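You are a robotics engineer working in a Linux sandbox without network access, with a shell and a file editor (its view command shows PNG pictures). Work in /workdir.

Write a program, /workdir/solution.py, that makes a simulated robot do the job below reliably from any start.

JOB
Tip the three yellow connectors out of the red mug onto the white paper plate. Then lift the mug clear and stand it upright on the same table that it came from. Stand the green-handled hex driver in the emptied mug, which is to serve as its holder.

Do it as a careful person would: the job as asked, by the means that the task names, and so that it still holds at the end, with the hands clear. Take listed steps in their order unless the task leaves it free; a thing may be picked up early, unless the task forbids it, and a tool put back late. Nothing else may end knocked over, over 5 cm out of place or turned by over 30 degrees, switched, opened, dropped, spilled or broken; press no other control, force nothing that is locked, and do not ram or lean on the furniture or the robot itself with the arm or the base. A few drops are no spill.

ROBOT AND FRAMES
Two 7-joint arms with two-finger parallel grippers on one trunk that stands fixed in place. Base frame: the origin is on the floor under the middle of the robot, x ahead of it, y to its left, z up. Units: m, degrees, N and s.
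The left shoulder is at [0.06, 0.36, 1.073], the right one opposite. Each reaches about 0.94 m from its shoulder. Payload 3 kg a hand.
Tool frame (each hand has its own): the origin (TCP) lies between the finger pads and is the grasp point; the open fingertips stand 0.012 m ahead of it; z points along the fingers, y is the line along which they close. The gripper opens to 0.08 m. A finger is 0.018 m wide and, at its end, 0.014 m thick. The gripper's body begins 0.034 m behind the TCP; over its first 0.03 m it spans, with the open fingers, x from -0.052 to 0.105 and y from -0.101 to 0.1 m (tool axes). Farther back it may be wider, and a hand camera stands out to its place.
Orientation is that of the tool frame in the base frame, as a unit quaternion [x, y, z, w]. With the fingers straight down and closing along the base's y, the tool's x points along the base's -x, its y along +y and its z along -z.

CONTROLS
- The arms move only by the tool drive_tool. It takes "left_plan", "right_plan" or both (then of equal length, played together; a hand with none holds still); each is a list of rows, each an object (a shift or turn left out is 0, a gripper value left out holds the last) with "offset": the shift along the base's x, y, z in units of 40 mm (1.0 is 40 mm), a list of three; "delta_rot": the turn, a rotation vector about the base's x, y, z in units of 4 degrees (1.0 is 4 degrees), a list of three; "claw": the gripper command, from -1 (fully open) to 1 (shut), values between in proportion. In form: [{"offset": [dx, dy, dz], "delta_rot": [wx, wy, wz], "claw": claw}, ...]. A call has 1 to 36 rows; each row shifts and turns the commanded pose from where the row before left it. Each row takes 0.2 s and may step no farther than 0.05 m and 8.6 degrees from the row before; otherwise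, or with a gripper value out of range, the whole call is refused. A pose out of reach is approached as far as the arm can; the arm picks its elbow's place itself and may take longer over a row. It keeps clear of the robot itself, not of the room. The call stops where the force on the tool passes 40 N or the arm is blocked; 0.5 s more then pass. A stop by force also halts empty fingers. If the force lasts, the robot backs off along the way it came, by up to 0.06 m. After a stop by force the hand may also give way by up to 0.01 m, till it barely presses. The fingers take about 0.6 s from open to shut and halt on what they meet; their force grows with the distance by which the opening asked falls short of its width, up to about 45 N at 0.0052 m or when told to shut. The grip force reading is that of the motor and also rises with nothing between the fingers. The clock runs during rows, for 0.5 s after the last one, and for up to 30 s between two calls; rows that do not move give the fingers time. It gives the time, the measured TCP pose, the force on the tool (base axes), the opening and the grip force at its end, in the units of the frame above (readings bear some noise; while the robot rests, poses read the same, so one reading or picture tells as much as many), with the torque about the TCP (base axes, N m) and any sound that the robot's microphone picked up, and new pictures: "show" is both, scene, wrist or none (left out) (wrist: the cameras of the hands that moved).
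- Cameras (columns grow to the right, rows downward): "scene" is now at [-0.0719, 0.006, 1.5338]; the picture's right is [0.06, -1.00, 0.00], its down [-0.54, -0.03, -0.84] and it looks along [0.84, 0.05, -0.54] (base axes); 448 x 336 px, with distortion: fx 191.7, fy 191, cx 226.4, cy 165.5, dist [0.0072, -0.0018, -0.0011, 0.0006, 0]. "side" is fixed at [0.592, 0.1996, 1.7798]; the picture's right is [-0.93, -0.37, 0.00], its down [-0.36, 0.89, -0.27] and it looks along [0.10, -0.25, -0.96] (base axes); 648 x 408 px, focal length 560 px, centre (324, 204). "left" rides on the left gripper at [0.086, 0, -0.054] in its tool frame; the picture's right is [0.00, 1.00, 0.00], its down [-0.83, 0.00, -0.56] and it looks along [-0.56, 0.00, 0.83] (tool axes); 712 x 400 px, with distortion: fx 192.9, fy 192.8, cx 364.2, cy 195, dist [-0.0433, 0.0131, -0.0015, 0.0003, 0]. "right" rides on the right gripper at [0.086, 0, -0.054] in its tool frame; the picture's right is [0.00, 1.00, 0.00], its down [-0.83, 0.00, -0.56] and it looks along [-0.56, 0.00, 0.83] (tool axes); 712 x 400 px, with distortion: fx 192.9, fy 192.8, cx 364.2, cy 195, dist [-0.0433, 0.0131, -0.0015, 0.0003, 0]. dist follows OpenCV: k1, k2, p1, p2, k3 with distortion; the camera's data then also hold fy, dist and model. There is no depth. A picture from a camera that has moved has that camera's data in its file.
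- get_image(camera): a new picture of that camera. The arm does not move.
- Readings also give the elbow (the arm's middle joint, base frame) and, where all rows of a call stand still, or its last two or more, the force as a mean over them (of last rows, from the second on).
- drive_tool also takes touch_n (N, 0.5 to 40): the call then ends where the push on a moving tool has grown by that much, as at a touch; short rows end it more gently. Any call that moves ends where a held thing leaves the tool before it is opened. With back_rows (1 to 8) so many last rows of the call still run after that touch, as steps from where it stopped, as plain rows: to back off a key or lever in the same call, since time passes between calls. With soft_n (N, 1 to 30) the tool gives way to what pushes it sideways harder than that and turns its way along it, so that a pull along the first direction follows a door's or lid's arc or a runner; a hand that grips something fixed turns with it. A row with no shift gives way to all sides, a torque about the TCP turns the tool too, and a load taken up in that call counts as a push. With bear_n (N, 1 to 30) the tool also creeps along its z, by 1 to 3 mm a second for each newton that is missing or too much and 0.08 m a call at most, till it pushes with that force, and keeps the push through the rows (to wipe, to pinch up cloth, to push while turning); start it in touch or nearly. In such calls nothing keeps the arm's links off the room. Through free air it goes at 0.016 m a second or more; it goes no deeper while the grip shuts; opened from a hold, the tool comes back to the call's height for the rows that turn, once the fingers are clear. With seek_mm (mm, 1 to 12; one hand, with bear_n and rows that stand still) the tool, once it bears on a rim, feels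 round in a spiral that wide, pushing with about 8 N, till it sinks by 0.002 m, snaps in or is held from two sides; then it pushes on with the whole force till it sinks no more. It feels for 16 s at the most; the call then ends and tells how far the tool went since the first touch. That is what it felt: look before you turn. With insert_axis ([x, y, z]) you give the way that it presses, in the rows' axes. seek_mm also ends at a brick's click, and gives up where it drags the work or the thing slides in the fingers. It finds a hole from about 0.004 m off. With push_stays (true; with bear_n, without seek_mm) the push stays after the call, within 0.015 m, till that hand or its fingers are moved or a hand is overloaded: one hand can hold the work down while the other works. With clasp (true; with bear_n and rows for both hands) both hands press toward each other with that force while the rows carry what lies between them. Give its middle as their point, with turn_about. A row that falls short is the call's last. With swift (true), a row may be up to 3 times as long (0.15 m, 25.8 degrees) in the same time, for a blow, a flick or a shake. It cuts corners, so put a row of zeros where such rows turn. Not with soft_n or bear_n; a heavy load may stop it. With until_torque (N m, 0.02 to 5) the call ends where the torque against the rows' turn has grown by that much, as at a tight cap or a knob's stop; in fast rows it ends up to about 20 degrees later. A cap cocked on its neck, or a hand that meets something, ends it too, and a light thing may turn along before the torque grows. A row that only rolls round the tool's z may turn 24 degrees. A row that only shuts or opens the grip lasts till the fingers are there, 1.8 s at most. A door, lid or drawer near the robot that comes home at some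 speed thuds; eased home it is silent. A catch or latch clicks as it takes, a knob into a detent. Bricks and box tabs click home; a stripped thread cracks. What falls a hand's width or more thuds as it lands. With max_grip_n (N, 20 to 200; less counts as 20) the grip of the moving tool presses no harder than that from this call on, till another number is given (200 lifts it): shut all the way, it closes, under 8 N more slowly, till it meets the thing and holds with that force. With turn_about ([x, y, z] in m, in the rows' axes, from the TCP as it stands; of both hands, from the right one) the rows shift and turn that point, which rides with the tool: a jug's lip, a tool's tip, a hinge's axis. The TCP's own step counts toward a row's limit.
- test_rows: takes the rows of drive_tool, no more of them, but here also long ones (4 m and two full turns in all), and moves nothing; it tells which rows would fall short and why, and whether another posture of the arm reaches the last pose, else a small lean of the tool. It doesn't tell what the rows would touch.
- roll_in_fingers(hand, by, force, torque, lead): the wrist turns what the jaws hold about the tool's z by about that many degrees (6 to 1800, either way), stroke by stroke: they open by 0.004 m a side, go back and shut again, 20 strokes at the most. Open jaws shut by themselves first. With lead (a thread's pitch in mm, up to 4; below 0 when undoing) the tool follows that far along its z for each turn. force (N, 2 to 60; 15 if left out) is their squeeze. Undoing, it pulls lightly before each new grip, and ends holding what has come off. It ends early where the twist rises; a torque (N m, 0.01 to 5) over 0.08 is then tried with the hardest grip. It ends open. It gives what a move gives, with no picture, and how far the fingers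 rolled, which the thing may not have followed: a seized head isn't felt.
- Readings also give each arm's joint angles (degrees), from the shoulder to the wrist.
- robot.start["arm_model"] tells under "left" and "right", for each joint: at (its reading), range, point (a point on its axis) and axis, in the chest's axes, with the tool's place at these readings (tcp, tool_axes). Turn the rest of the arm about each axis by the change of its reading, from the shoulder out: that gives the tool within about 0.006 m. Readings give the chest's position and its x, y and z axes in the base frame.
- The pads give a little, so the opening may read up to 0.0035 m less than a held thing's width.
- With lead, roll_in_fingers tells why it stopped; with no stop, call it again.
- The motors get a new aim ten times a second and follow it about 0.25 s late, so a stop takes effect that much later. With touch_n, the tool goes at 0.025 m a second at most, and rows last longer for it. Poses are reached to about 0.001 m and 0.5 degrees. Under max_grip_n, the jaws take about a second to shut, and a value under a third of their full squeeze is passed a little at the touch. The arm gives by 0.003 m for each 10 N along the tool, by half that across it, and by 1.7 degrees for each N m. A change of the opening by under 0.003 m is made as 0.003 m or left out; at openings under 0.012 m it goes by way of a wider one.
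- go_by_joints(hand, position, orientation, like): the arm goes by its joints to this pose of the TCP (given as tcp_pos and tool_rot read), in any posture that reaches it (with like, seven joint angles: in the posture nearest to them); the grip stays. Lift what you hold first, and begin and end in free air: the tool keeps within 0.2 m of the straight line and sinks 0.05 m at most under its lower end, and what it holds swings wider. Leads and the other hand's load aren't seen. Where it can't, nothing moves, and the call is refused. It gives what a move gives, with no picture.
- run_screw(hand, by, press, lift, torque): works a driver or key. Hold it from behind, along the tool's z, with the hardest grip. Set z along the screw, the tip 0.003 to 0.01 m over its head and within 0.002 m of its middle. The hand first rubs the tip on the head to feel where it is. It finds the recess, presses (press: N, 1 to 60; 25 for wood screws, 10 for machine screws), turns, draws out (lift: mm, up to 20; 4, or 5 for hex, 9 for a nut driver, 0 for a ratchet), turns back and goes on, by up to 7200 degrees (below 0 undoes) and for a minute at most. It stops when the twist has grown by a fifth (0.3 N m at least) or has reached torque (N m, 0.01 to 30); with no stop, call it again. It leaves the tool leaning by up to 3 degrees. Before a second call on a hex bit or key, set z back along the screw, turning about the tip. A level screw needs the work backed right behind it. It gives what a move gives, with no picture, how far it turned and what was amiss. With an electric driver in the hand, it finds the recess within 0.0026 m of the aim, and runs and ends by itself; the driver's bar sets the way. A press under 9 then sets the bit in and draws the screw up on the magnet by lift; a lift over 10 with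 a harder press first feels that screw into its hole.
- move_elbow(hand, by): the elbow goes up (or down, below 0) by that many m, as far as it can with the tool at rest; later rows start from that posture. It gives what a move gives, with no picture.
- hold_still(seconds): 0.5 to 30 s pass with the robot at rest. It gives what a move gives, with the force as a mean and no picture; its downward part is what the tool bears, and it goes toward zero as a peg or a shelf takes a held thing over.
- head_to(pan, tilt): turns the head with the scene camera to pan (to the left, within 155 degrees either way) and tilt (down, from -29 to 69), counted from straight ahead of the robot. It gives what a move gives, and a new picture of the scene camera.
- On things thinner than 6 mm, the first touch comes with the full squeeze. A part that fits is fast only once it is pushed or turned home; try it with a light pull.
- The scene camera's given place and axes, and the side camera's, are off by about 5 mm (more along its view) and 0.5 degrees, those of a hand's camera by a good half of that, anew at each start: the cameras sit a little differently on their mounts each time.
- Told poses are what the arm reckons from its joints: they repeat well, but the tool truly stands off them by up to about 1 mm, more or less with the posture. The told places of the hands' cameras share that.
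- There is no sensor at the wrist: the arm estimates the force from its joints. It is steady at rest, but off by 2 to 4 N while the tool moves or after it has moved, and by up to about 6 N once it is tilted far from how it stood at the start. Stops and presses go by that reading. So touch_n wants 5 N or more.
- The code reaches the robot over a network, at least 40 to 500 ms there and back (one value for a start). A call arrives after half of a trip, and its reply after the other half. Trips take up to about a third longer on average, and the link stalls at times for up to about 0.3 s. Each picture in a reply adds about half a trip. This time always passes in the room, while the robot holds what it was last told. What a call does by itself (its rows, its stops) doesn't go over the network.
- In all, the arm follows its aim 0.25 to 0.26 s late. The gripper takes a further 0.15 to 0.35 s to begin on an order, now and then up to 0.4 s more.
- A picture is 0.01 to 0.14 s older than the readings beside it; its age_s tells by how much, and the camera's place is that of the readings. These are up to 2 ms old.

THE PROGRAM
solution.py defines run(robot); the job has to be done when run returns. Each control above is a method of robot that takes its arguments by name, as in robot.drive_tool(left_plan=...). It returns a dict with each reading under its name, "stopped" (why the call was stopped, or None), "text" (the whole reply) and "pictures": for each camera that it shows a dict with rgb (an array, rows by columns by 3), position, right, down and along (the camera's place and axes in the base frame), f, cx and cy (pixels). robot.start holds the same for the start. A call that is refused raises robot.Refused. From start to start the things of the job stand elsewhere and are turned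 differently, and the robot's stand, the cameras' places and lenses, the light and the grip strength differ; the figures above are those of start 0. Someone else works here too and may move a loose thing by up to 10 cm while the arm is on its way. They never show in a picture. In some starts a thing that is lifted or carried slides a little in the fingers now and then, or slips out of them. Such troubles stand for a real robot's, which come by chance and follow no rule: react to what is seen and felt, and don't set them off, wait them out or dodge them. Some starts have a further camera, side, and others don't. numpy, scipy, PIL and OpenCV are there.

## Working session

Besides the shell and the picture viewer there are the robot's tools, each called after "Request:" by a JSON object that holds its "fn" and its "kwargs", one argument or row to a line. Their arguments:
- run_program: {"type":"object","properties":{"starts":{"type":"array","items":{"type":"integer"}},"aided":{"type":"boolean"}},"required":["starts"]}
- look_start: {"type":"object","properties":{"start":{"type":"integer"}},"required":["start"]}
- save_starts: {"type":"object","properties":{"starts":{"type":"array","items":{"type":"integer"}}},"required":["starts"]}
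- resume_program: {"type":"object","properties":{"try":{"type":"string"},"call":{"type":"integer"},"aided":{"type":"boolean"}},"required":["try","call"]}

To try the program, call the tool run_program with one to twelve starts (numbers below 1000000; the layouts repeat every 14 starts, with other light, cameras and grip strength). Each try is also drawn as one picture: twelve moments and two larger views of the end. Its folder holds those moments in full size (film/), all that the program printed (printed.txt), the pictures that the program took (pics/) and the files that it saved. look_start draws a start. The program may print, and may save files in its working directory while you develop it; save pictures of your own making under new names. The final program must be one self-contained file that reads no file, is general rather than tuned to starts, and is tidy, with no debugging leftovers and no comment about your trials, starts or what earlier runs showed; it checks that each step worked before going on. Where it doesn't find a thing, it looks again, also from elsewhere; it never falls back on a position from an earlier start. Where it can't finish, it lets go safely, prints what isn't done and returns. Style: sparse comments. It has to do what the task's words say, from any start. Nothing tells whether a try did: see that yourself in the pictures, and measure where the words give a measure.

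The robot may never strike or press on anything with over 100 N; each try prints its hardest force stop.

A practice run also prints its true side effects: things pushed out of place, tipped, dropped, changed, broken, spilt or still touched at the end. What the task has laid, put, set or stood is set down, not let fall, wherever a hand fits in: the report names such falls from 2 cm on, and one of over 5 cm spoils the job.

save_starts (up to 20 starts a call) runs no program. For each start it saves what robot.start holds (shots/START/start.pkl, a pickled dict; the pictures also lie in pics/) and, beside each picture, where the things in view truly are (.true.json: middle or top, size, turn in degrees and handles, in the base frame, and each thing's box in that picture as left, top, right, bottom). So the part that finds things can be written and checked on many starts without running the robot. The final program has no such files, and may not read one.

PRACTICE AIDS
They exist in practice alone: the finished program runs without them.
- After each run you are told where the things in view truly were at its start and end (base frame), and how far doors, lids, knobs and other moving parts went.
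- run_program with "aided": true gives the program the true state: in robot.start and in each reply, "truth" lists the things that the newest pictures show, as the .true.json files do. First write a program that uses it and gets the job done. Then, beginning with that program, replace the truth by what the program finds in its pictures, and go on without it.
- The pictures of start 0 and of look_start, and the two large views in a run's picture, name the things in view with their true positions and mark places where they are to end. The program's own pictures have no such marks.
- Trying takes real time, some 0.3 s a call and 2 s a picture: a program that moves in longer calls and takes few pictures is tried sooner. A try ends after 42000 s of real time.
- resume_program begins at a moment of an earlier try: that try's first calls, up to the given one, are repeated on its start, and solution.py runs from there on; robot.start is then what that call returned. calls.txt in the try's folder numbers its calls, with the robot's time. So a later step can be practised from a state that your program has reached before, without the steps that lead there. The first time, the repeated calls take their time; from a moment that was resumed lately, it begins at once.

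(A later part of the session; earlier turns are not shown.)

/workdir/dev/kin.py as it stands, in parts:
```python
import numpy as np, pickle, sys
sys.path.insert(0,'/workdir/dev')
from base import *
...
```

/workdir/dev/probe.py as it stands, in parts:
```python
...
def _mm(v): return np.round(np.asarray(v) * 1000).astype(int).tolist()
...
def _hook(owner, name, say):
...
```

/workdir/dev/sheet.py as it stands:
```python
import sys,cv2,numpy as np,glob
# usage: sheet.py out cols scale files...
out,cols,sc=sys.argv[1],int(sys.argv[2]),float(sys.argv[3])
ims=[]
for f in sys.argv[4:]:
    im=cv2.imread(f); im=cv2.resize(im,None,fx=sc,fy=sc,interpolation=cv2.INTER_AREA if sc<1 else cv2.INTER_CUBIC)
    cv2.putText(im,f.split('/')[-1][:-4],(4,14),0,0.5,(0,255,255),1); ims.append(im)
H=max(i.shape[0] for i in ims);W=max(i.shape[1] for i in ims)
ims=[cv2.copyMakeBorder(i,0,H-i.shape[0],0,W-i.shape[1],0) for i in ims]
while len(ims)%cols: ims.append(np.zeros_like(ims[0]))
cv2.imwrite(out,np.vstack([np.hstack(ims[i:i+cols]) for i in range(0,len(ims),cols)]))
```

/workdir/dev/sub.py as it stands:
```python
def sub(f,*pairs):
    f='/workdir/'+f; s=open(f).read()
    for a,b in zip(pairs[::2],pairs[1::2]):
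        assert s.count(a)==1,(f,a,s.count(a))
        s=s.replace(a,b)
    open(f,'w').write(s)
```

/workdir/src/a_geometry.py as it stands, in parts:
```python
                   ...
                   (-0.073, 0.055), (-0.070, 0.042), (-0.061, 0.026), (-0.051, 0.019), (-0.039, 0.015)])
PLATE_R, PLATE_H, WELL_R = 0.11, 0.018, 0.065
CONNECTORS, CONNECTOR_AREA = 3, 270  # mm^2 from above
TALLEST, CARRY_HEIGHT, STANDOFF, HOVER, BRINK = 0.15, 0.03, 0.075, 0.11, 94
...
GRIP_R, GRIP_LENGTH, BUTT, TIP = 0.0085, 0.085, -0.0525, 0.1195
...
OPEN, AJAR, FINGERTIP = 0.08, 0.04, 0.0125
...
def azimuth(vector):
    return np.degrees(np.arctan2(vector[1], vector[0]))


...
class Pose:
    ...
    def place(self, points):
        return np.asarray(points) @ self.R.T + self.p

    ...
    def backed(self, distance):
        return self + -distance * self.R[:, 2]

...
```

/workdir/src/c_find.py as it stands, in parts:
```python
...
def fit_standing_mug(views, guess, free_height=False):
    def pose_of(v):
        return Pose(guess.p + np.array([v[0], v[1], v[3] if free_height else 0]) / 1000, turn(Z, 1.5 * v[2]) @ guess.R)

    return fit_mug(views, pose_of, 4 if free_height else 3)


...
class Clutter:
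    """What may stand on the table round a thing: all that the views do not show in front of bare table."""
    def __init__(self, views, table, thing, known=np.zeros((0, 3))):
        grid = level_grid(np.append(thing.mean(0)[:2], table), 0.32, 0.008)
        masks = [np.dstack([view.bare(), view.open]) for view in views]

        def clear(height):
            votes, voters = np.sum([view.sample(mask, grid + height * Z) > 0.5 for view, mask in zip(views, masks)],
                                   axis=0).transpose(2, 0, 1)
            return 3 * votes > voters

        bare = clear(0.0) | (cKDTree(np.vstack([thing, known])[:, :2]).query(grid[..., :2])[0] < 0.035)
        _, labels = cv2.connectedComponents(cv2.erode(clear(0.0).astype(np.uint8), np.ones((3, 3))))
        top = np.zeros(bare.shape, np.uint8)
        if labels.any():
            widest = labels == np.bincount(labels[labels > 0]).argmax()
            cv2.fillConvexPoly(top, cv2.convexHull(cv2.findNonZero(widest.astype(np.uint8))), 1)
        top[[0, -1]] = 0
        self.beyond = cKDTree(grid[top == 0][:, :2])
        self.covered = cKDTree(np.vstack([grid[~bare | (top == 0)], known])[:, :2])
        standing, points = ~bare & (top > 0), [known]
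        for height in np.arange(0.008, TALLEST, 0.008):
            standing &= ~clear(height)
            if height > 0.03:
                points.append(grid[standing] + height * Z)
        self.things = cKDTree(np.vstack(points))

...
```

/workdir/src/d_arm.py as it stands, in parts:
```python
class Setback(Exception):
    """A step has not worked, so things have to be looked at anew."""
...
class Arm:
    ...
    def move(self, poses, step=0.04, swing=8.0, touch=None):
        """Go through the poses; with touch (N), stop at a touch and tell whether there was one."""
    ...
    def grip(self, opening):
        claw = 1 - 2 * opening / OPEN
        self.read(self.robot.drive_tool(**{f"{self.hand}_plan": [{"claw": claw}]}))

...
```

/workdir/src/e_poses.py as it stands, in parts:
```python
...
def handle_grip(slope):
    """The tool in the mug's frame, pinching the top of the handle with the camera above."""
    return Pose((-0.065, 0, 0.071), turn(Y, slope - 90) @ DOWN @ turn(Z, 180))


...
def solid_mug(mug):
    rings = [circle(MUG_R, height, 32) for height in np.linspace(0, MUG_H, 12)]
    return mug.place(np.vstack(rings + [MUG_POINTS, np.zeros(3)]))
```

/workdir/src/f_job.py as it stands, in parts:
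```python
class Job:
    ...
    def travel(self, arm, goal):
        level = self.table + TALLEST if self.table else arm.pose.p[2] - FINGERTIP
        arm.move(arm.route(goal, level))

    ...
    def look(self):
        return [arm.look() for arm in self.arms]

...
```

```bash
cd /workdir; cat src/f_job.py; cat dev/probe.py
```

```text
class Job:
    def __init__(self, robot):
        self.robot = robot
        self.arms = [Arm(robot, "left"), Arm(robot, "right")]
        self.table = self.mug = self.home = self.plate = self.driver = self.clutter = None
        self.way_back, self.failed_grips = [], []
        self.poured = False

    def arms_by_side(self, left_first):
        return self.arms if left_first else self.arms[::-1]

    def other(self, arm):
        return self.arms[arm is self.arms[0]]

    def travel(self, arm, goal):
        level = self.table + TALLEST if self.table else arm.pose.p[2] - FINGERTIP
        arm.move(arm.route(goal, level))

    def lookout(self, arm, x, y, yaw):
        height = self.table + 0.33 if self.table else arm.pose.p[2]
        self.travel(arm, Pose((x, arm.side * y, height), turn(Z, arm.side * yaw) @ DOWN))

    def park(self, arm):
        self.lookout(arm, 0.62, 0.3, -20)

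    def let_go(self, arm):
        arm.load = arm.held = None
        arm.grip(AJAR)
        arm.move([arm.pose.backed(STANDOFF)], step=0.012)

    # Looking

    def look(self):
        return [arm.look() for arm in self.arms]

    def look_at(self, arm, target, yaw, slope, distance):
        pose = watching(target, yaw, slope, distance)
        inward = unit((arm.chain.points[0] - pose.p) * [1, 1, 0])
        nearer = (pose + shift * inward for shift in np.arange(0, 0.3, 0.02))
        self.travel(arm, next((near for near in nearer if arm.chain.spare([near]) > 12), pose))
        return arm.look()

    def search(self, name, finder, views):
        """Look from one pair of places after another till the finder gives something."""
        found = finder(views)
        for place in ((0.5, 0.18, 0), (0.68, 0.22, -10), (0.5, 0.45, 0), (0.6, 0.5, 45)):
            if found is not None:
                return found
            for arm in self.arms:
                self.lookout(arm, *place)
            found = finder(self.look())
        if found is None:
            raise Setback(f"the {name} is not to be seen")
        return found

    def spot_mug(self, views):
        if self.mug is not None:
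            mug, overlap = fit_standing_mug(views, self.mug)
            if overlap > 0.75:
                return mug
        red = locate_red(views)
        if red is None:
            return None
        foot = np.append(red[:2], self.table or red[2] - 0.04)
        mug, overlap = search_mug(views, foot, free_height=self.table is None)
        return mug if overlap > 0.65 else None

    def spot_plate(self, views):
        near, within = (self.mug.p, 0.55) if self.plate is None else (self.plate, 0.15)
        plate, score = find_plate(views, self.table, near, within)
        return plate if score > 0.42 else None

    def spot_driver(self, views):
        found = [(np.linalg.norm(driver.p - view.eye), driver) for view in views
                 for driver in [find_driver(view, self.table)] if driver is not None]
        return min(found, key=lambda pair: pair[0])[1] if found else None

    def survey(self):
        views = self.look()
        self.mug = self.search("mug", self.spot_mug, views)
        self.table = self.mug.p[2]
        self.home = self.mug.p if self.home is None else self.home
        self.plate = self.search("plate", self.spot_plate, views)
        self.driver = self.spot_driver(views) or self.driver
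        self.clutter = Clutter(views, self.table, solid_mug(self.mug))
        return views

    def clear_round_mug(self, poses):
        """Whether the hand keeps off other things; close to the mug, its outline would pass for one."""
        points = np.vstack([pose.place(HAND) for pose in poses])
        return self.clutter.room(points[flat_distance(points, self.mug.p) > 0.14]) > 0.008

    # The mug

    def can_take_mug(self, arm, grip, way):
        reach = [(self.mug @ grip).backed(STANDOFF), self.mug @ grip]
        poses = reach + [mug @ grip for mug in way]
        return (self.clear_round_mug(reach) and arm.chain.spare(poses) > 8
                and arm.can_follow(arm.route(reach[0], self.table + TALLEST) + poses[1:]))

    def plan_pour(self):
        if abs(azimuth(self.mug.R[:, 0])) > 60:
            return None
        for arm, slope, yaw, upright in itertools.product(
                self.arms_by_side(self.plate[1] > self.mug.p[1]), (35, 45, 25), (90, 105, 75), (0.5, 0.25, 0)):
            grip, yaw = handle_grip(slope), arm.side * yaw
            if self.can_take_mug(arm, grip, carrying(self.mug, self.plate, yaw, upright) + [pouring(self.plate, yaw, 130)]):
                return arm, grip, yaw, upright
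        return None

    def plan_move(self):
        """An arm and a grip with which to stand the mug on a free spot with its handle toward the robot."""
        way = subdivide(self.mug + CARRY_HEIGHT * Z, [Pose(self.free_spot()) + CARRY_HEIGHT * Z], 0.05, 20)
        for slope, arm in itertools.product((35, 55, 70, 85), self.arms_by_side(azimuth(self.mug.R[:, 0]) > 30)):
            if self.can_take_mug(arm, handle_grip(slope), way):
                return arm, handle_grip(slope)
        raise Setback("no arm can get at the mug's handle")

    def take_mug(self, arm, grip, views):
        self.park(self.other(arm))
        arm.grip(AJAR)
        planned = self.mug
        self.travel(arm, (planned @ grip).backed(STANDOFF))
        for _ in range(3):
            view, expected = arm.look(), self.mug
            mug, overlap = fit_standing_mug([view], expected, free_height=True)
            if overlap < 0.65 or np.linalg.norm(mug.place(grip.p) - planned.place(grip.p)) > 0.03:
                raise Setback("the mug is not where it was")
            self.mug = mug
            arm.move([(mug @ grip).backed(STANDOFF)], step=0.02)
            if np.linalg.norm(mug.place(grip.p) - expected.place(grip.p)) < 0.008:
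                break
        self.table = self.plate[2] = self.mug.p[2]
        self.clutter = Clutter(views + [view], self.table, solid_mug(self.mug))
        if arm.move([self.mug @ grip], step=0.01, touch=8):
            raise Setback("the fingers met something short of the handle")
        arm.grip(0)
        if not 0.01 < arm.opening < 0.018:
            raise Setback("the fingers missed the handle")
        arm.load, arm.held = MUG_POINTS, arm.pose.inverse() @ self.mug
        self.way_back = [self.mug + CARRY_HEIGHT * Z]
        arm.carry(self.way_back, step=0.008)

    def check_hold(self, arm):
        view = arm.look()
        held, overlap = fit_held_mug(view, arm.held)
        if overlap > 0.5:
            arm.held = held
        return view

    def check_plate(self, view, mug):
        view.open[view.outline(mug.place(MUG_BODY * [1.08, 1.08, 1.02]))] = 0
        plate = self.spot_plate([view])
        if plate is None or flat_distance(plate, self.plate) > 0.04:
            raise Setback("the plate is not where it was")
        self.plate = plate

    def pour(self, arm, yaw, upright):
        for first, last in ((0, 4), (4, 7), (7, 9)):
            view = self.check_hold(arm)
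            if first < 5:
                self.check_plate(view, arm.pose @ arm.held)
            self.way_back = carrying(self.mug, self.plate, yaw, upright)
            arm.carry(self.way_back[first:last], step=0.02, swing=5)
        self.check_hold(arm)
        for tilt, swing in ((102, 1.5), (111, 0.9), (120, 0.9), (128, 0.9), (115, 4), (136, 4)):
            arm.carry([pouring(self.plate, yaw, tilt)], step=0.005, swing=swing)
            view = self.check_hold(arm)
            if tilt > 115 and not yellow_in_mug(view, arm.pose @ arm.held):
                self.poured = True
                return
        raise Setback("a connector stays in the mug")

    def free_spot(self):
        """Bare table near the mug's first place, clear of the plate, and with room to pick up the driver."""
        def cost(spot):
            crowding = 0 if self.driver is None else max(0.17 - flat_distance(spot, self.driver.p), 0)
            lacking = max(PLATE_R + MUG_R + 0.025 - flat_distance(spot, self.plate),
                          MUG_R + 0.01 - self.clutter.margin(spot), 0.075 - self.clutter.inside(spot), 0)
            return flat_distance(spot, self.home) + 1.5 * crowding + 20 * lacking

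        return min(level_grid(np.append(self.home[:2], self.table), 0.12, 0.01).reshape(-1, 3), key=cost)

    def put_mug(self, arm):
        """Lift the held mug clear, bring it back upright, lower it till the table bears it, and let go."""
        mug = arm.pose @ arm.held
        reached = int(np.argmin([np.linalg.norm(pose.p - mug.p) for pose in self.way_back]))
        if mug.tilt() > 30:
            arm.carry([mug + 0.015 * Z], step=0.008)
        for pose in self.way_back[reached::-2]:
            arm.carry([pose + 0.015 * Z], step=0.02, swing=5)
            view = self.check_hold(arm)
            if pose.tilt() < 1:
                break
        self.way_back = [arm.pose @ arm.held + -0.015 * Z]
        self.driver = self.spot_driver([view]) or self.driver
        goal = Pose(self.free_spot())
        arm.carry([goal + (CARRY_HEIGHT + 0.005) * Z], step=0.02, swing=5)
        self.check_hold(arm)
        arm.carry([goal + 0.012 * Z], step=0.008, swing=3)
        if not arm.carry([goal + -0.015 * Z], step=0.002, touch=5):
            raise Setback("the mug has not met the table")
        self.mug = goal
        self.let_go(arm)

    def check_mug(self, arm):
        """Look down into the mug that has just been let go."""
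        arm.move([Pose(self.mug.p + [-0.06, 0, 0.19], arm.pose.R)])
        view = arm.look()
        self.mug = self.search("upright mug", self.spot_mug, [view])
        return view

    def empty_mug(self):
        views = self.survey()
        plan = None if self.poured else self.plan_pour()
        if plan is None:
            arm, grip = self.plan_move()
            self.take_mug(arm, grip, views)
        else:
            arm, grip, yaw, upright = plan
            self.take_mug(arm, grip, views)
            self.pour(arm, yaw, upright)
        self.put_mug(arm)
        view = self.check_mug(arm)
        if not self.poured or yellow_in_mug(view, self.mug):
            self.poured = False
            raise Setback("the mug is not empty yet")

    def check_connectors(self):
        arm = self.arms_by_side(self.plate[1] > self.mug.p[1])[0]
        arm.grip(OPEN)
        for yaw in (0, -35, 35):
            view = self.look_at(arm, self.plate, yaw, 72, 0.25)
            self.plate = self.search("plate", self.spot_plate, [view])
            patches = find_connectors(view, self.plate)
            if sum(count for place, count in patches if flat_distance(place, self.plate) < PLATE_R) >= CONNECTORS:
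                return
        raise Setback("not all connectors show on the plate")

    # The driver

    def plan_insertion(self, arm, grip):
        """The heading in which the hand can put the driver into the mug with this grip, if there is one."""
        held, mug = pinched(grip.inverse()), cKDTree(solid_mug(self.mug))
        for yaw in -arm.side * np.array([90, 75, 105, 60, 120]):
            poses = [driver @ held.inverse() for driver in inserting(self.mug, yaw)]
            points = np.vstack([pose.place(HAND[len(FINGERS):]) for pose in poses])
            if (points[:, 2].min() > self.table + 0.025 and mug.query(points, distance_upper_bound=0.02)[0].min() > 0.012
                    and self.clear_round_mug(poses) and arm.chain.spare(poses[::2]) > 10):
                return yaw
        return None

    def grip_room(self, arm, driver, grip):
        """The room round the hand at this grip, or 0 where the arm cannot take it."""
        pose = driver @ grip
        room = self.clutter.room(pose.place(HAND))
        return room if room > 0.004 and arm.chain.spare([pose, pose + HOVER * Z]) > 5 else 0.0

    def plan_driver(self, arm):
        """A grip, and the heading for the insertion, or None where the driver has to be laid elsewhere first."""
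        def cost(option):
            plainness, grip = option
            cramped = max(0.035 - self.clutter.room((self.driver @ grip).place(HAND)), 0)
            failed = sum(np.linalg.norm(turn_between(grip, other)) < 15 for other in self.failed_grips)
            return plainness + 150 * cramped + 2 * failed

        grips = [grip for _, grip in sorted(driver_grips(), key=cost) if self.grip_room(arm, self.driver, grip)]
        direct = ((grip, self.plan_insertion(arm, grip)) for grip in grips[:60] if grip.p[0] < 0)
        for grip, yaw in itertools.chain((plan for plan in direct if plan[1] is not None), ((grip, None) for grip in grips)):
            if arm.can_follow(arm.route(self.driver @ grip + HOVER * Z, self.table + TALLEST) + [self.driver @ grip]):
                return grip, yaw
        raise Setback("the hand cannot get at the driver")

    def take_driver(self, arm, grip):
        arm.grip(AJAR)
        self.travel(arm, self.driver @ grip + HOVER * Z)
        expected, driver = self.driver, find_driver(arm.look(), self.table)
        if driver is None or flat_distance(driver.place(DRIVER_POINTS), expected.place(DRIVER_POINTS)).max() > 0.03:
            raise Setback("the driver is not where it was")
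        self.driver, goal = driver, driver @ grip
        arm.move([goal + HOVER * Z])
        self.failed_grips.append(grip)
        if arm.move([goal + 0.01 * Z], step=0.02, touch=8):
            raise Setback("the hand met something above the driver")
        arm.move([goal + -0.005 * Z], step=0.002, touch=5)
        for _ in range(3):
            arm.grip(0)
            if arm.opening < 2 * GRIP_R + 0.001:
                break
            arm.grip(arm.opening + 0.006)
        if not 0.013 < arm.opening < 2 * GRIP_R + 0.001:
            raise Setback("the fingers missed the driver")
        self.failed_grips.pop()
        arm.load, arm.held = DRIVER_POINTS, pinched(arm.pose.inverse() @ self.driver)
        inward = self.off_the_edge(arm)
        arm.move([arm.pose + 0.004 * Z, arm.pose + 0.01 * Z + inward, arm.pose + 0.03 * Z + inward], step=0.01)

    def off_the_edge(self, arm):
        """The shift that brings the driver's grip well over the table as it is lifted."""
        def cost(shift):
            cramped = self.clutter.room((arm.pose + shift).place(HAND)) < 0.015 and shift.any()
            return cramped + np.linalg.norm(shift) + 3 * max(0.08 - self.clutter.inside(self.driver.p + shift), 0)

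        return min(level_grid(np.zeros(3), 0.08, 0.02).reshape(-1, 3).round(3), key=cost)

    def lay_driver(self, arm):
        """Lay the held driver down where the plainest grip will be easy."""
        plain, grip = min(driver_grips(), key=lambda option: option[0])[1], arm.held.inverse()
        places = [(np.linalg.norm(shift) + abs(yaw) / 1000, Pose(self.driver.p + shift, turn(Z, yaw) @ self.driver.R))
                  for shift in level_grid(np.zeros(3), 0.15, 0.03).reshape(-1, 3) for yaw in range(-90, 91, 30)]
        goal = next((place for _, place in sorted(places, key=lambda pair: pair[0])
                     if self.clutter.margin(place.place(DRIVER_POINTS)) > 0.04 and self.grip_room(arm, place, grip) > 0.015
                     and self.grip_room(arm, place, plain) > 0.035 and arm.chain.spare([place @ plain]) > 20), self.driver)
        self.travel(arm, goal @ grip + 0.06 * Z)
        arm.move([goal @ grip + -0.005 * Z], step=0.004, touch=5)
        self.driver = goal
        self.let_go(arm)

    def watch_driver(self, arm):
        view = self.other(arm).look()
        held = measure_held_driver(view, arm.pose, arm.held)
        if held is None:
            raise Setback("the driver does not show in the fingers")
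        arm.held = held
        return view

    def insert_driver(self, arm, yaw):
        self.travel(arm, inserting(self.mug, yaw)[0] @ arm.held.inverse())
        for _ in range(5):
            mug = self.spot_mug([self.watch_driver(arm)])
            if mug is None:
                raise Setback("the mug is not where it was")
            self.mug, way = mug, inserting(mug, yaw)
            tip = (arm.pose @ arm.held).place(TIP * X)
            if np.linalg.norm(tip - way[1].place(TIP * X)) < 0.008:
                break
            arm.carry(way[:2] if flat_distance(tip, mug.p) > 0.02 else way[1:2], step=0.015, swing=4)
        else:
            raise Setback("the driver's tip does not stay over the mug")
        if arm.carry(way[2:3], step=0.01, swing=4, touch=8):
            raise Setback("the driver met something on its way in")
        self.watch_driver(arm)
        if not arm.carry(way[3:4], step=0.01, swing=4, touch=8):
            arm.carry([way[4] + -0.008 * Z], step=0.002, touch=5)
        if (arm.pose @ arm.held).place(TIP * X)[2] > self.table + MUG_FLOOR + 0.02:
            raise Setback("the driver has not reached the mug's floor")
        self.let_go(arm)

    def stand_driver(self):
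        views = self.look()
        self.mug = self.search("upright mug", self.spot_mug, views)
        if driver_stands_in(views, self.mug):
            return
        self.driver = self.search("driver", self.spot_driver, views)
        arm, helper = self.arms_by_side(self.driver.p[1] > self.mug.p[1] - 0.05)
        for _ in range(3):
            arm.grip(OPEN)
            bearing = azimuth(self.driver.p - arm.chain.points[0])
            close = [self.look_at(arm, self.driver.p, bearing + yaw * arm.side, 62, 0.3) for yaw in (40, -40)]
            self.driver = self.search("driver", self.spot_driver, close)
            self.clutter = Clutter(views + close, self.table, self.driver.place(DRIVER_POINTS), solid_mug(self.mug))
            grip, yaw = self.plan_driver(arm)
            if yaw is not None:
                break
            self.take_driver(arm, grip)
            self.lay_driver(arm)
        else:
            raise Setback("the driver does not come to lie within an easy grip")
        self.travel(helper, watching(self.mug.p + 0.17 * Z, yaw + 110 * arm.side, 25, 0.34))
        self.take_driver(arm, grip)
        self.insert_driver(arm, yaw)
        arm.move([arm.raised(arm.pose, self.table + 0.2)])
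        arm.grip(OPEN)
        views = [self.look_at(arm, self.mug.p + MUG_H * Z, -60 * arm.side, 55, 0.3), helper.look()]
        self.mug = self.search("upright mug", self.spot_mug, views)
        if not driver_stands_in(views, self.mug):
            raise Setback("the driver does not stand in the mug")

    # Running

    def clear_hands(self):
        for arm in self.arms:
            if arm.load is MUG_POINTS:
                self.put_mug(arm)
            elif arm.load is DRIVER_POINTS:
                self.lay_driver(arm)
            elif self.table and arm.pose.place(HAND)[:, 2].min() < self.table + MUG_H:
                if arm.opening > 0.005:
                    arm.grip(max(arm.opening, AJAR))
                arm.move([arm.pose.backed(0.06)], step=0.012)
        for arm in self.arms:
            self.park(arm)
            arm.grip(OPEN)

    def attempt(self, step, tries):
        for _ in range(tries):
            try:
                step()
                return True
            except (Setback, self.robot.Refused) as why:
                print(f"Setback: {why}")
            if step != self.clear_hands:
                self.attempt(self.clear_hands, 3)
        return False


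def run(robot):
    job = Job(robot)
    if not job.attempt(job.empty_mug, 8):
        print("Not done: emptying the mug and standing it down, and standing the driver in it.")
        return
    if not job.attempt(job.check_connectors, 1):
        print("Not done: getting all three connectors onto the plate.")
    if not job.attempt(job.stand_driver, 10):
        print("Not done: standing the driver in the mug.")


# ---- dev probe ----
import time as _time, traceback as _tb
_run, _T, _S = run, {}, {'t': 0, 'n': 0}
_log = open('log.txt', 'w')
def LOG(*a):
    print(f"{_S['t']:.0f}s c{_S['n']}", *a, file=_log, flush=True)
def _mm(v): return np.round(np.asarray(v) * 1000).astype(int).tolist()
class _Proxy:
    def __init__(s, r): s.__dict__['r'] = r
    def __getattr__(s, n):
        f = getattr(s.r, n)
        if n in ('start', 'Refused'): return f
        def g(**k):
            o = f(**k); _S['n'] += 1; _note(o)
            if o.get('stopped'): LOG('  STOP', o['stopped'][:100])
            if o.get('sound'): LOG('  SOUND', o['sound'])
            if n == 'test_rows' and 'would fall short' in o['text']: LOG('  test_rows', o['text'][:200].replace('\n', ' '))
            return o
        return g
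def _note(o):
    _S['t'] = o.get('time', _S['t'])
    for t in o.get('truth') or []: _T[t['name']] = t
    if o.get('truth'): _T['conn'] = [t['centre'] for t in o['truth'] if t['name'] == 'power connector']
def _vs(kind, P):
    if P is None: return 'None'
    if kind == 'plate':
        return f"{_mm(P)}" + (f" err {_mm((P - _T['paper plate']['centre'])[:2])}" if 'paper plate' in _T else '')
    name, c = ('mug', [-0.019, 0, 0.0475]) if kind == 'mug' else ('hex driver', [0.0335, 0, 0])
    tilt = P.tilt() if kind == 'mug' else np.degrees(np.arcsin(-P.R[2, 0]))
    s = f"{_mm(P.p)} yaw {azimuth(P.R[:, 0]):.0f} tilt {tilt:.0f}"
    if name in _T: s += f" | err {_mm(P.place(c) - _T[name]['centre'])} true yaw {_T[name]['yaw']} tilt {_T[name]['tilt']}"
    return s
def _hook(owner, name, say):
    f = getattr(owner, name) if owner else globals()[name]
    def g(*a, **k):
        t0 = _time.process_time()
        try: r = f(*a, **k)
        except Setback as e:
            LOG(name, 'SETBACK', e); raise
        LOG(name, say(a, r), f'({_time.process_time() - t0:.1f})' if _time.process_time() - t0 > 1 else ''); return r
    if owner: setattr(owner, name, g)
    else: globals()[name] = g
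def _grip(g): return f"p {_mm(g.p)} z {np.round(g.R[:, 2], 2)} x {np.round(g.R[:, 0], 2)}"
_hook(Job, 'spot_mug', lambda a, r: _vs('mug', r))
_hook(None, 'find_plate', lambda a, r: _vs('plate', r[0]) + f' score {r[1]:.2f}')
_hook(Job, 'spot_driver', lambda a, r: _vs('driver', r))
_hook(None, 'fit_held_mug', lambda a, r: f"ov {r[1]:.2f} tcp in mug {_mm(r[0].inverse().p)} " + _vs('mug', a[0].tool @ r[0]))
_hook(None, 'measure_held_driver', lambda a, r: 'None' if r is None else f"tip in tool {_mm(r.place(TIP * X))} " + _vs('driver', a[1] @ r))
_hook(None, 'yellow_in_mug', lambda a, r: r)
_hook(None, 'driver_stands_in', lambda a, r: r)
_hook(None, 'find_connectors', lambda a, r: f"{[(_mm((p - a[1])[:2]), n) for p, n in r]} true {[_mm((c - a[1])) for c in _T.get('conn', [])]}")
_hook(Job, 'plan_pour', lambda a, r: r and (r[0].hand, _grip(r[1]), r[2], r[3]))
_hook(Job, 'plan_driver', lambda a, r: f"{_grip(r[0])} yaw {r[1]} room {a[0].clutter.room((a[0].driver @ r[0]).place(HAND)):.3f} spare {a[1].chain.spare([a[0].driver @ r[0]]):.0f}")
_hook(Job, 'off_the_edge', lambda a, r: _mm(r))
_hook(None, 'fit_standing_mug', lambda a, r: f'ov {r[1]:.2f}')
_hook(Job, 'free_spot', lambda a, r: _mm(r - a[0].home))
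_hook(Job, 'take_mug', lambda a, r: f"table {a[0].table:.4f} w {a[1].opening}")
_hook(Job, 'take_driver', lambda a, r: f"w {a[1].opening} " + _vs('driver', a[1].pose @ a[1].held))
_hook(Job, 'let_go', lambda a, r: f"z {a[1].pose.backed(-0.075).p[2]:.4f} " + str([(n, _T[n]['centre'], _T[n]['tilt']) for n in ('mug', 'hex driver') if n in _T]))
for _n in ('empty_mug', 'pour', 'put_mug', 'check_connectors', 'lay_driver', 'insert_driver', 'stand_driver', 'clear_hands'): _hook(Job, _n, lambda a, r: 'done')
_ci = Clutter.__init__
def _cinit(s, views, table, thing, *k):
    _ci(s, views, table, thing, *k); c = thing.mean(0)
    def ij(P): return np.clip(np.round((P[:, :2] - c[:2]) / 0.008 + 40).astype(int), 0, 80)
    H = np.zeros((81, 81)); k = ij(s.covered.data); H[80 - k[:, 0], 80 - k[:, 1]] = 0.025
    k = ij(s.things.data); np.maximum.at(H, (80 - k[:, 0], 80 - k[:, 1]), s.things.data[:, 2] - table)
    im = cv2.applyColorMap((np.clip(H / 0.15, 0, 1) * 255).astype(np.uint8), cv2.COLORMAP_JET); k = ij(thing); im[80 - k[:, 0], 80 - k[:, 1]] = 255
    cv2.imwrite(f"clutter{_S['n']:03d}.png", cv2.resize(im, (400, 400), interpolation=0))
Clutter.__init__ = _cinit
def run(robot):
    _note(robot.start)
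    try: _run(_Proxy(robot))
    except Exception: LOG(_tb.format_exc()); raise
    LOG('END')
```

```bash
cd /workdir; cat runs/011_start105/log.txt | cut -c1-200 | tail -50; ls runs/011_start105 runs/011_start105/pics
```

```text
52s c31 fit_held_mug ov 0.83 tcp in mug [-63, -1, 71] [672, -81, 784] yaw -43 tilt 5 
52s c31 spot_driver None 
52s c31 free_spot [0, 0, -2] 
55s c33 fit_held_mug ov 0.82 tcp in mug [-64, -1, 72] [659, 18, 773] yaw -0 tilt 0 
59s c35   STOP stopped in row 8 (right hand): the force on the tool changed by as much as was asked; the commanded 
62s c37 let_go z 0.8120 [] 
62s c37 put_mug done (1.1)
63s c39 fit_standing_mug ov 0.64 
63s c39 spot_mug None 
72s c43 fit_standing_mug ov 0.83 
72s c43 spot_mug [659, 18, 738] yaw 1 tilt 0 
72s c43 yellow_in_mug False 
72s c43 empty_mug done (6.1)
77s c46 find_plate [679, -244, 738] score 0.76 
77s c46 find_connectors [([-14, 8], 1), ([18, -11], 1), ([-13, -17], 1)] true [] 
77s c46 check_connectors done 
77s c48 fit_standing_mug ov 0.93 
77s c48 spot_mug [658, 21, 738] yaw -1 tilt 0 
77s c48 driver_stands_in False 
77s c48 spot_driver [772, 240, 747] yaw -122 tilt -0 
86s c53 spot_driver [771, 239, 747] yaw -123 tilt -0 
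86s c54 plan_driver p [-13, 0, 5] z [ 0.17  0.   -0.98] x [-0.98  0.   -0.17] yaw -90 room 0.004 spare 39 (1.2)
103s c61   STOP stopped in row 7 (left hand): the force on the tool changed by as much as was asked; the commanded p
105s c62 take_driver SETBACK the fingers missed the driver
105s c62 stand_driver SETBACK the fingers missed the driver
116s c67 clear_hands done 
116s c69 fit_standing_mug ov 0.79 
116s c69 spot_mug [658, 17, 738] yaw 1 tilt 0 
116s c69 driver_stands_in False 
116s c69 spot_driver [762, 154, 747] yaw -123 tilt -0 
124s c74 spot_driver [759, 153, 747] yaw -122 tilt -0 
124s c75 plan_driver p [-11, 0, 5] z [-0.17  0.   -0.98] x [-0.98  0.    0.17] yaw -90 room 0.028 spare 42 (1.8)
142s c82   STOP stopped in row 7 (left hand): the force on the tool changed by as much as was asked; the commanded p
144s c83 off_the_edge [0, 0, 0] 
145s c84 take_driver w 0.0165 [757, 154, 776] yaw -123 tilt -0 
153s c86 measure_held_driver tip in tool [-129, 0, -10] [659, -7, 1001] yaw 87 tilt 81 
153s c86 fit_standing_mug ov 0.91 
153s c86 spot_mug [657, 19, 738] yaw 4 tilt 0 
155s c88 measure_held_driver tip in tool [-130, 0, -14] [657, -5, 964] yaw 91 tilt 76 
155s c88 fit_standing_mug ov 0.91 
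155s c88 spot_mug [657, 19, 738] yaw 4 tilt 0 
158s c90 measure_held_driver tip in tool [-128, 0, -16] [657, -4, 904] yaw 89 tilt 72 
163s c92   STOP stopped in row 6 (left hand): the force on the tool changed by as much as was asked; the commanded p
166s c94 let_go z 0.8703 [] 
166s c94 insert_driver done 
174s c99 fit_standing_mug ov 0.86 
174s c99 spot_mug [657, 18, 738] yaw 5 tilt 0 
174s c99 driver_stands_in True 
174s c99 stand_driver done (3.2)
174s c99 END
runs/011_start105:
calls.txt
clutter002.png
clutter008.png
clutter053.png
clutter074.png
film
film.png
log.txt
pics
printed.txt
solution.py

runs/011_start105/pics:
000_left.json
000_left.png
000_right.json
000_right.png
000_scene.json
000_scene.png
000_side.json
000_side.png
001_left.json
001_left.png
002_right.json
002_right.png
009_right.json
009_right.png
015_right.json
015_right.png
018_right.json
018_right.png
020_right.json
020_right.png
023_right.json
023_right.png
025_right.json
025_right.png
028_right.json
028_right.png
030_right.json
030_right.png
034_right.json
034_right.png
036_right.json
036_right.png
039_right.json
039_right.png
041_right.json
041_right.png
048_right.json
048_right.png
053_left.json
053_left.png
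054_right.json
054_right.png
057_right.json
057_right.png
058_left.json
058_left.png
060_right.json
060_right.png
063_left.json
063_left.png
066_left.json
066_left.png
072_left.json
072_left.png
085_left.json
085_left.png
086_right.json
086_right.png
090_left.json
090_left.png
093_left.json
093_left.png
099_left.json
099_left.png
108_right.json
108_right.png
110_right.json
110_right.png
112_right.json
112_right.png
122_left.json
122_left.png
123_right.json
123_right.png
```

```bash
cd /workdir; r=runs/011_start105; python3 dev/sheet.py view/a.png 2 1 $r/pics/063_left.png $r/pics/066_left.png $r/pics/072_left.png $r/clutter053.png $r/pics/085_left.png $r/pics/048_right.png; sed -n 60,90p $r/calls.txt | cut -c1-160
```

```text
60 101.2 s drive_tool
61 103.3 s drive_tool
62 104.6 s drive_tool
63 106.3 s drive_tool
64 110.8 s drive_tool
65 112.5 s drive_tool
66 115.4 s drive_tool
67 116.3 s drive_tool
68 116.5 s get_image
69 116.9 s get_image
70 118.1 s drive_tool
71 120.5 s drive_tool
72 120.7 s get_image
73 124.4 s drive_tool
74 124.6 s get_image
75 126.9 s test_rows
76 129.8 s drive_tool
77 131.1 s drive_tool
78 134.3 s drive_tool
79 134.5 s get_image
80 135.6 s drive_tool
81 140.3 s drive_tool
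82 142.4 s drive_tool
83 143.7 s drive_tool
84 145.2 s drive_tool
85 152.9 s drive_tool
86 153.1 s get_image
87 154.6 s drive_tool
88 154.8 s get_image
89 158.1 s drive_tool
90 158.3 s get_image
```

View /workdir/view/a.png

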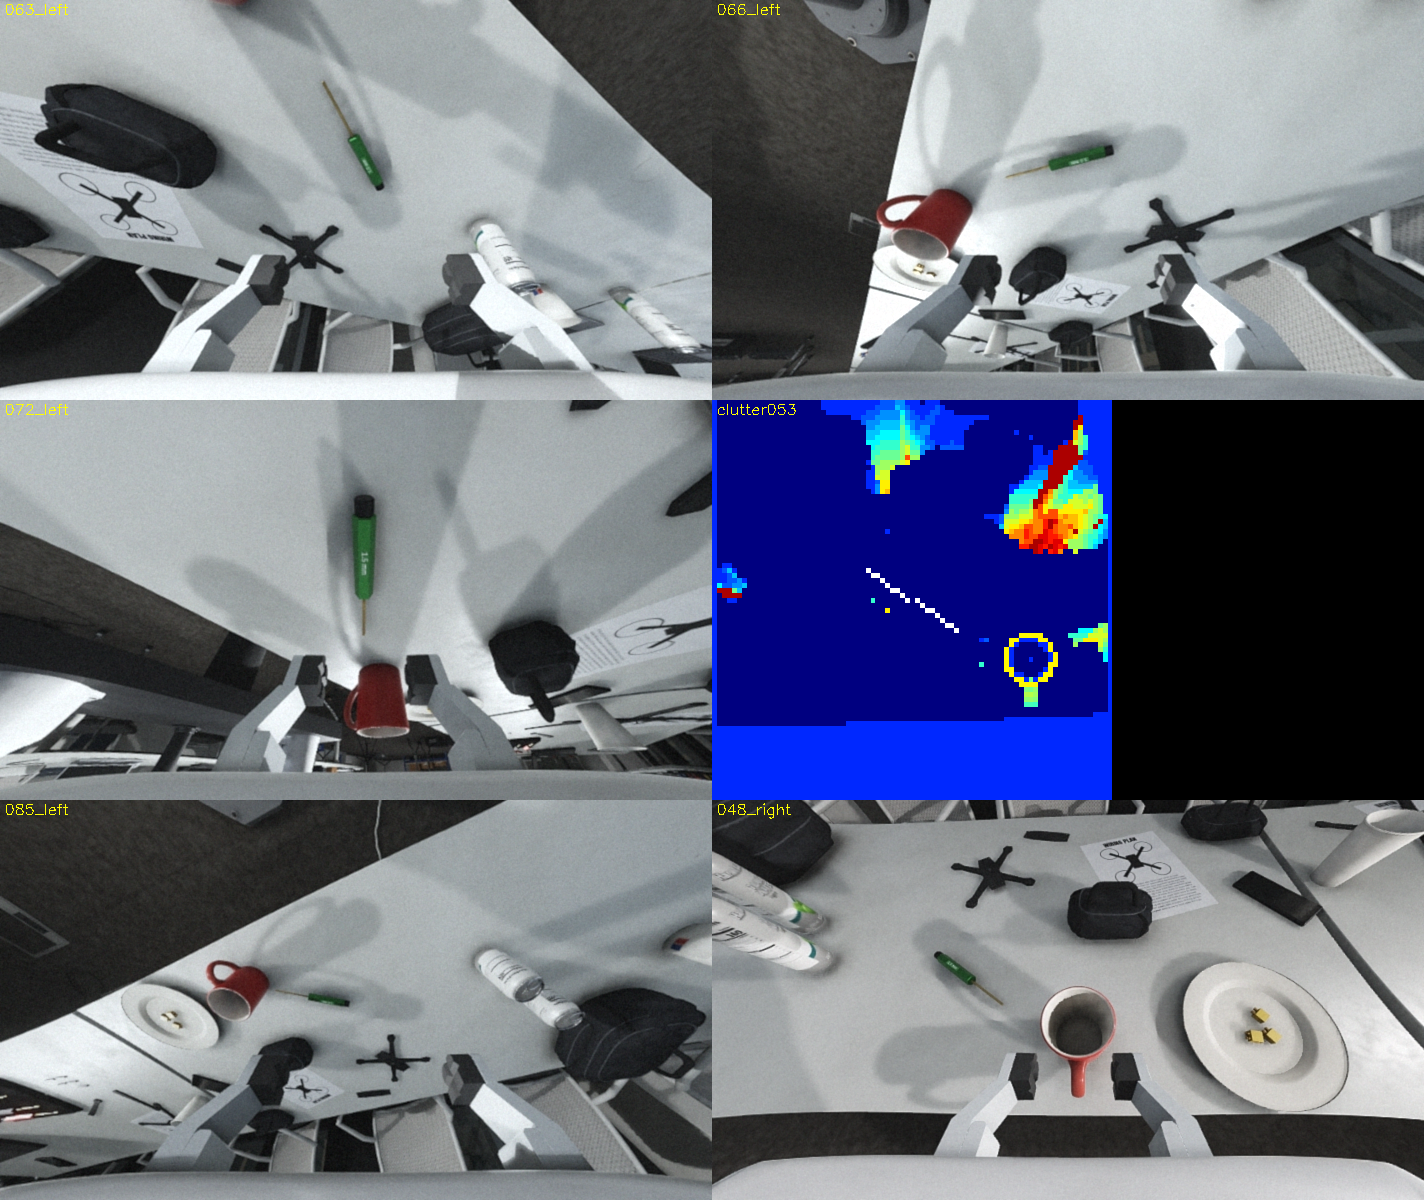

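```bash
cd /workdir/dev; cat sub.py; cat > /tmp/ed1.py <<'EOF'
import sys; sys.path.insert(0,'/workdir/dev')
from sub import sub
sub('src/c_find.py',
'''        standing, points = ~bare & (top > 0), [known]
''','''        standing = cv2.morphologyEx((~bare).astype(np.uint8) & top, cv2.MORPH_OPEN, np.ones((3, 3))) > 0
        points = [known]
''')
sub('src/f_job.py',
'''        planned = self.mug
        self.travel(arm, (planned @ grip).backed(STANDOFF))
        for _ in range(3):
            view, expected = arm.look(), self.mug
            mug, overlap = fit_standing_mug([view], expected, free_height=True)
            if overlap < 0.65 or np.linalg.norm(mug.place(grip.p) - planned.place(grip.p)) > 0.03:
                raise Setback("the mug is not where it was")
            self.mug = mug
            arm.move([(mug @ grip).backed(STANDOFF)], step=0.02)
            if np.linalg.norm(mug.place(grip.p) - expected.place(grip.p)) < 0.008:
                break
        self.table = self.plate[2] = self.mug.p[2]
        self.clutter = Clutter(views + [view], self.table, solid_mug(self.mug))
        if arm.move([self.mug @ grip], step=0.01, touch=8):
            raise Setback("the fingers met something short of the handle")
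        arm.grip(0)
        if not 0.01 < arm.opening < 0.018:
            raise Setback("the fingers missed the handle")
''','''        self.travel(arm, (self.mug @ grip).backed(STANDOFF))
        view = self.sight_handle(arm, 0.03)
        self.table = self.plate[2] = self.mug.p[2]
        self.clutter = Clutter(views + [view], self.table, solid_mug(self.mug))
        arm.move([(self.mug @ grip).backed(STANDOFF)], step=0.02)
        for gap in (0.05, 0.03, 0):
            if arm.move([(self.mug @ grip).backed(gap)], step=0.01, touch=8):
                raise Setback("the fingers met something short of the handle")
            self.sight_handle(arm, 0.008)
        arm.grip(0)
        if not 0.01 < arm.opening < 0.018:
            arm.grip(AJAR)
            raise Setback("the fingers missed the handle")
''',
'''    def take_mug(self, arm, grip, views):
''','''    def sight_handle(self, arm, tolerance):
        view = arm.look()
        mug, overlap = fit_standing_mug([view], self.mug, free_height=True)
        if overlap < 0.65 or np.linalg.norm(mug.place(HANDLE_TOP) - self.mug.place(HANDLE_TOP)) > tolerance:
            raise Setback("the mug is not where it was")
        self.mug = mug
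        return view

    def take_mug(self, arm, grip, views):
''',
'''        if not 0.013 < arm.opening < 2 * GRIP_R + 0.001:
            raise''','''        if not 0.013 < arm.opening < 2 * GRIP_R + 0.001:
            arm.grip(AJAR)
            raise''')
sub('src/e_poses.py','Pose((-0.065, 0, 0.071),','Pose(HANDLE_TOP,')
sub('src/a_geometry.py','''PLATE_R, PLATE_H''','''HANDLE_TOP = (-0.065, 0, 0.071)
PLATE_R, PLATE_H''')
sub('dev/probe.py',"""_hook(None, 'fit_standing_mug', lambda a, r: f'ov {r[1]:.2f}')""","""_hook(None, 'fit_standing_mug', lambda a, r: f'ov {r[1]:.2f} {_mm(r[0].p)} {azimuth(r[0].R[:, 0]):.0f}')""")
EOF
python3 /tmp/ed1.py; cd ..; ./build.sh probe
```

```text
def sub(f,*pairs):
    f='/workdir/'+f; s=open(f).read()
    for a,b in zip(pairs[::2],pairs[1::2]):
        assert s.count(a)==1,(f,a,s.count(a))
        s=s.replace(a,b)
    open(f,'w').write(s)
1144 solution.py
```

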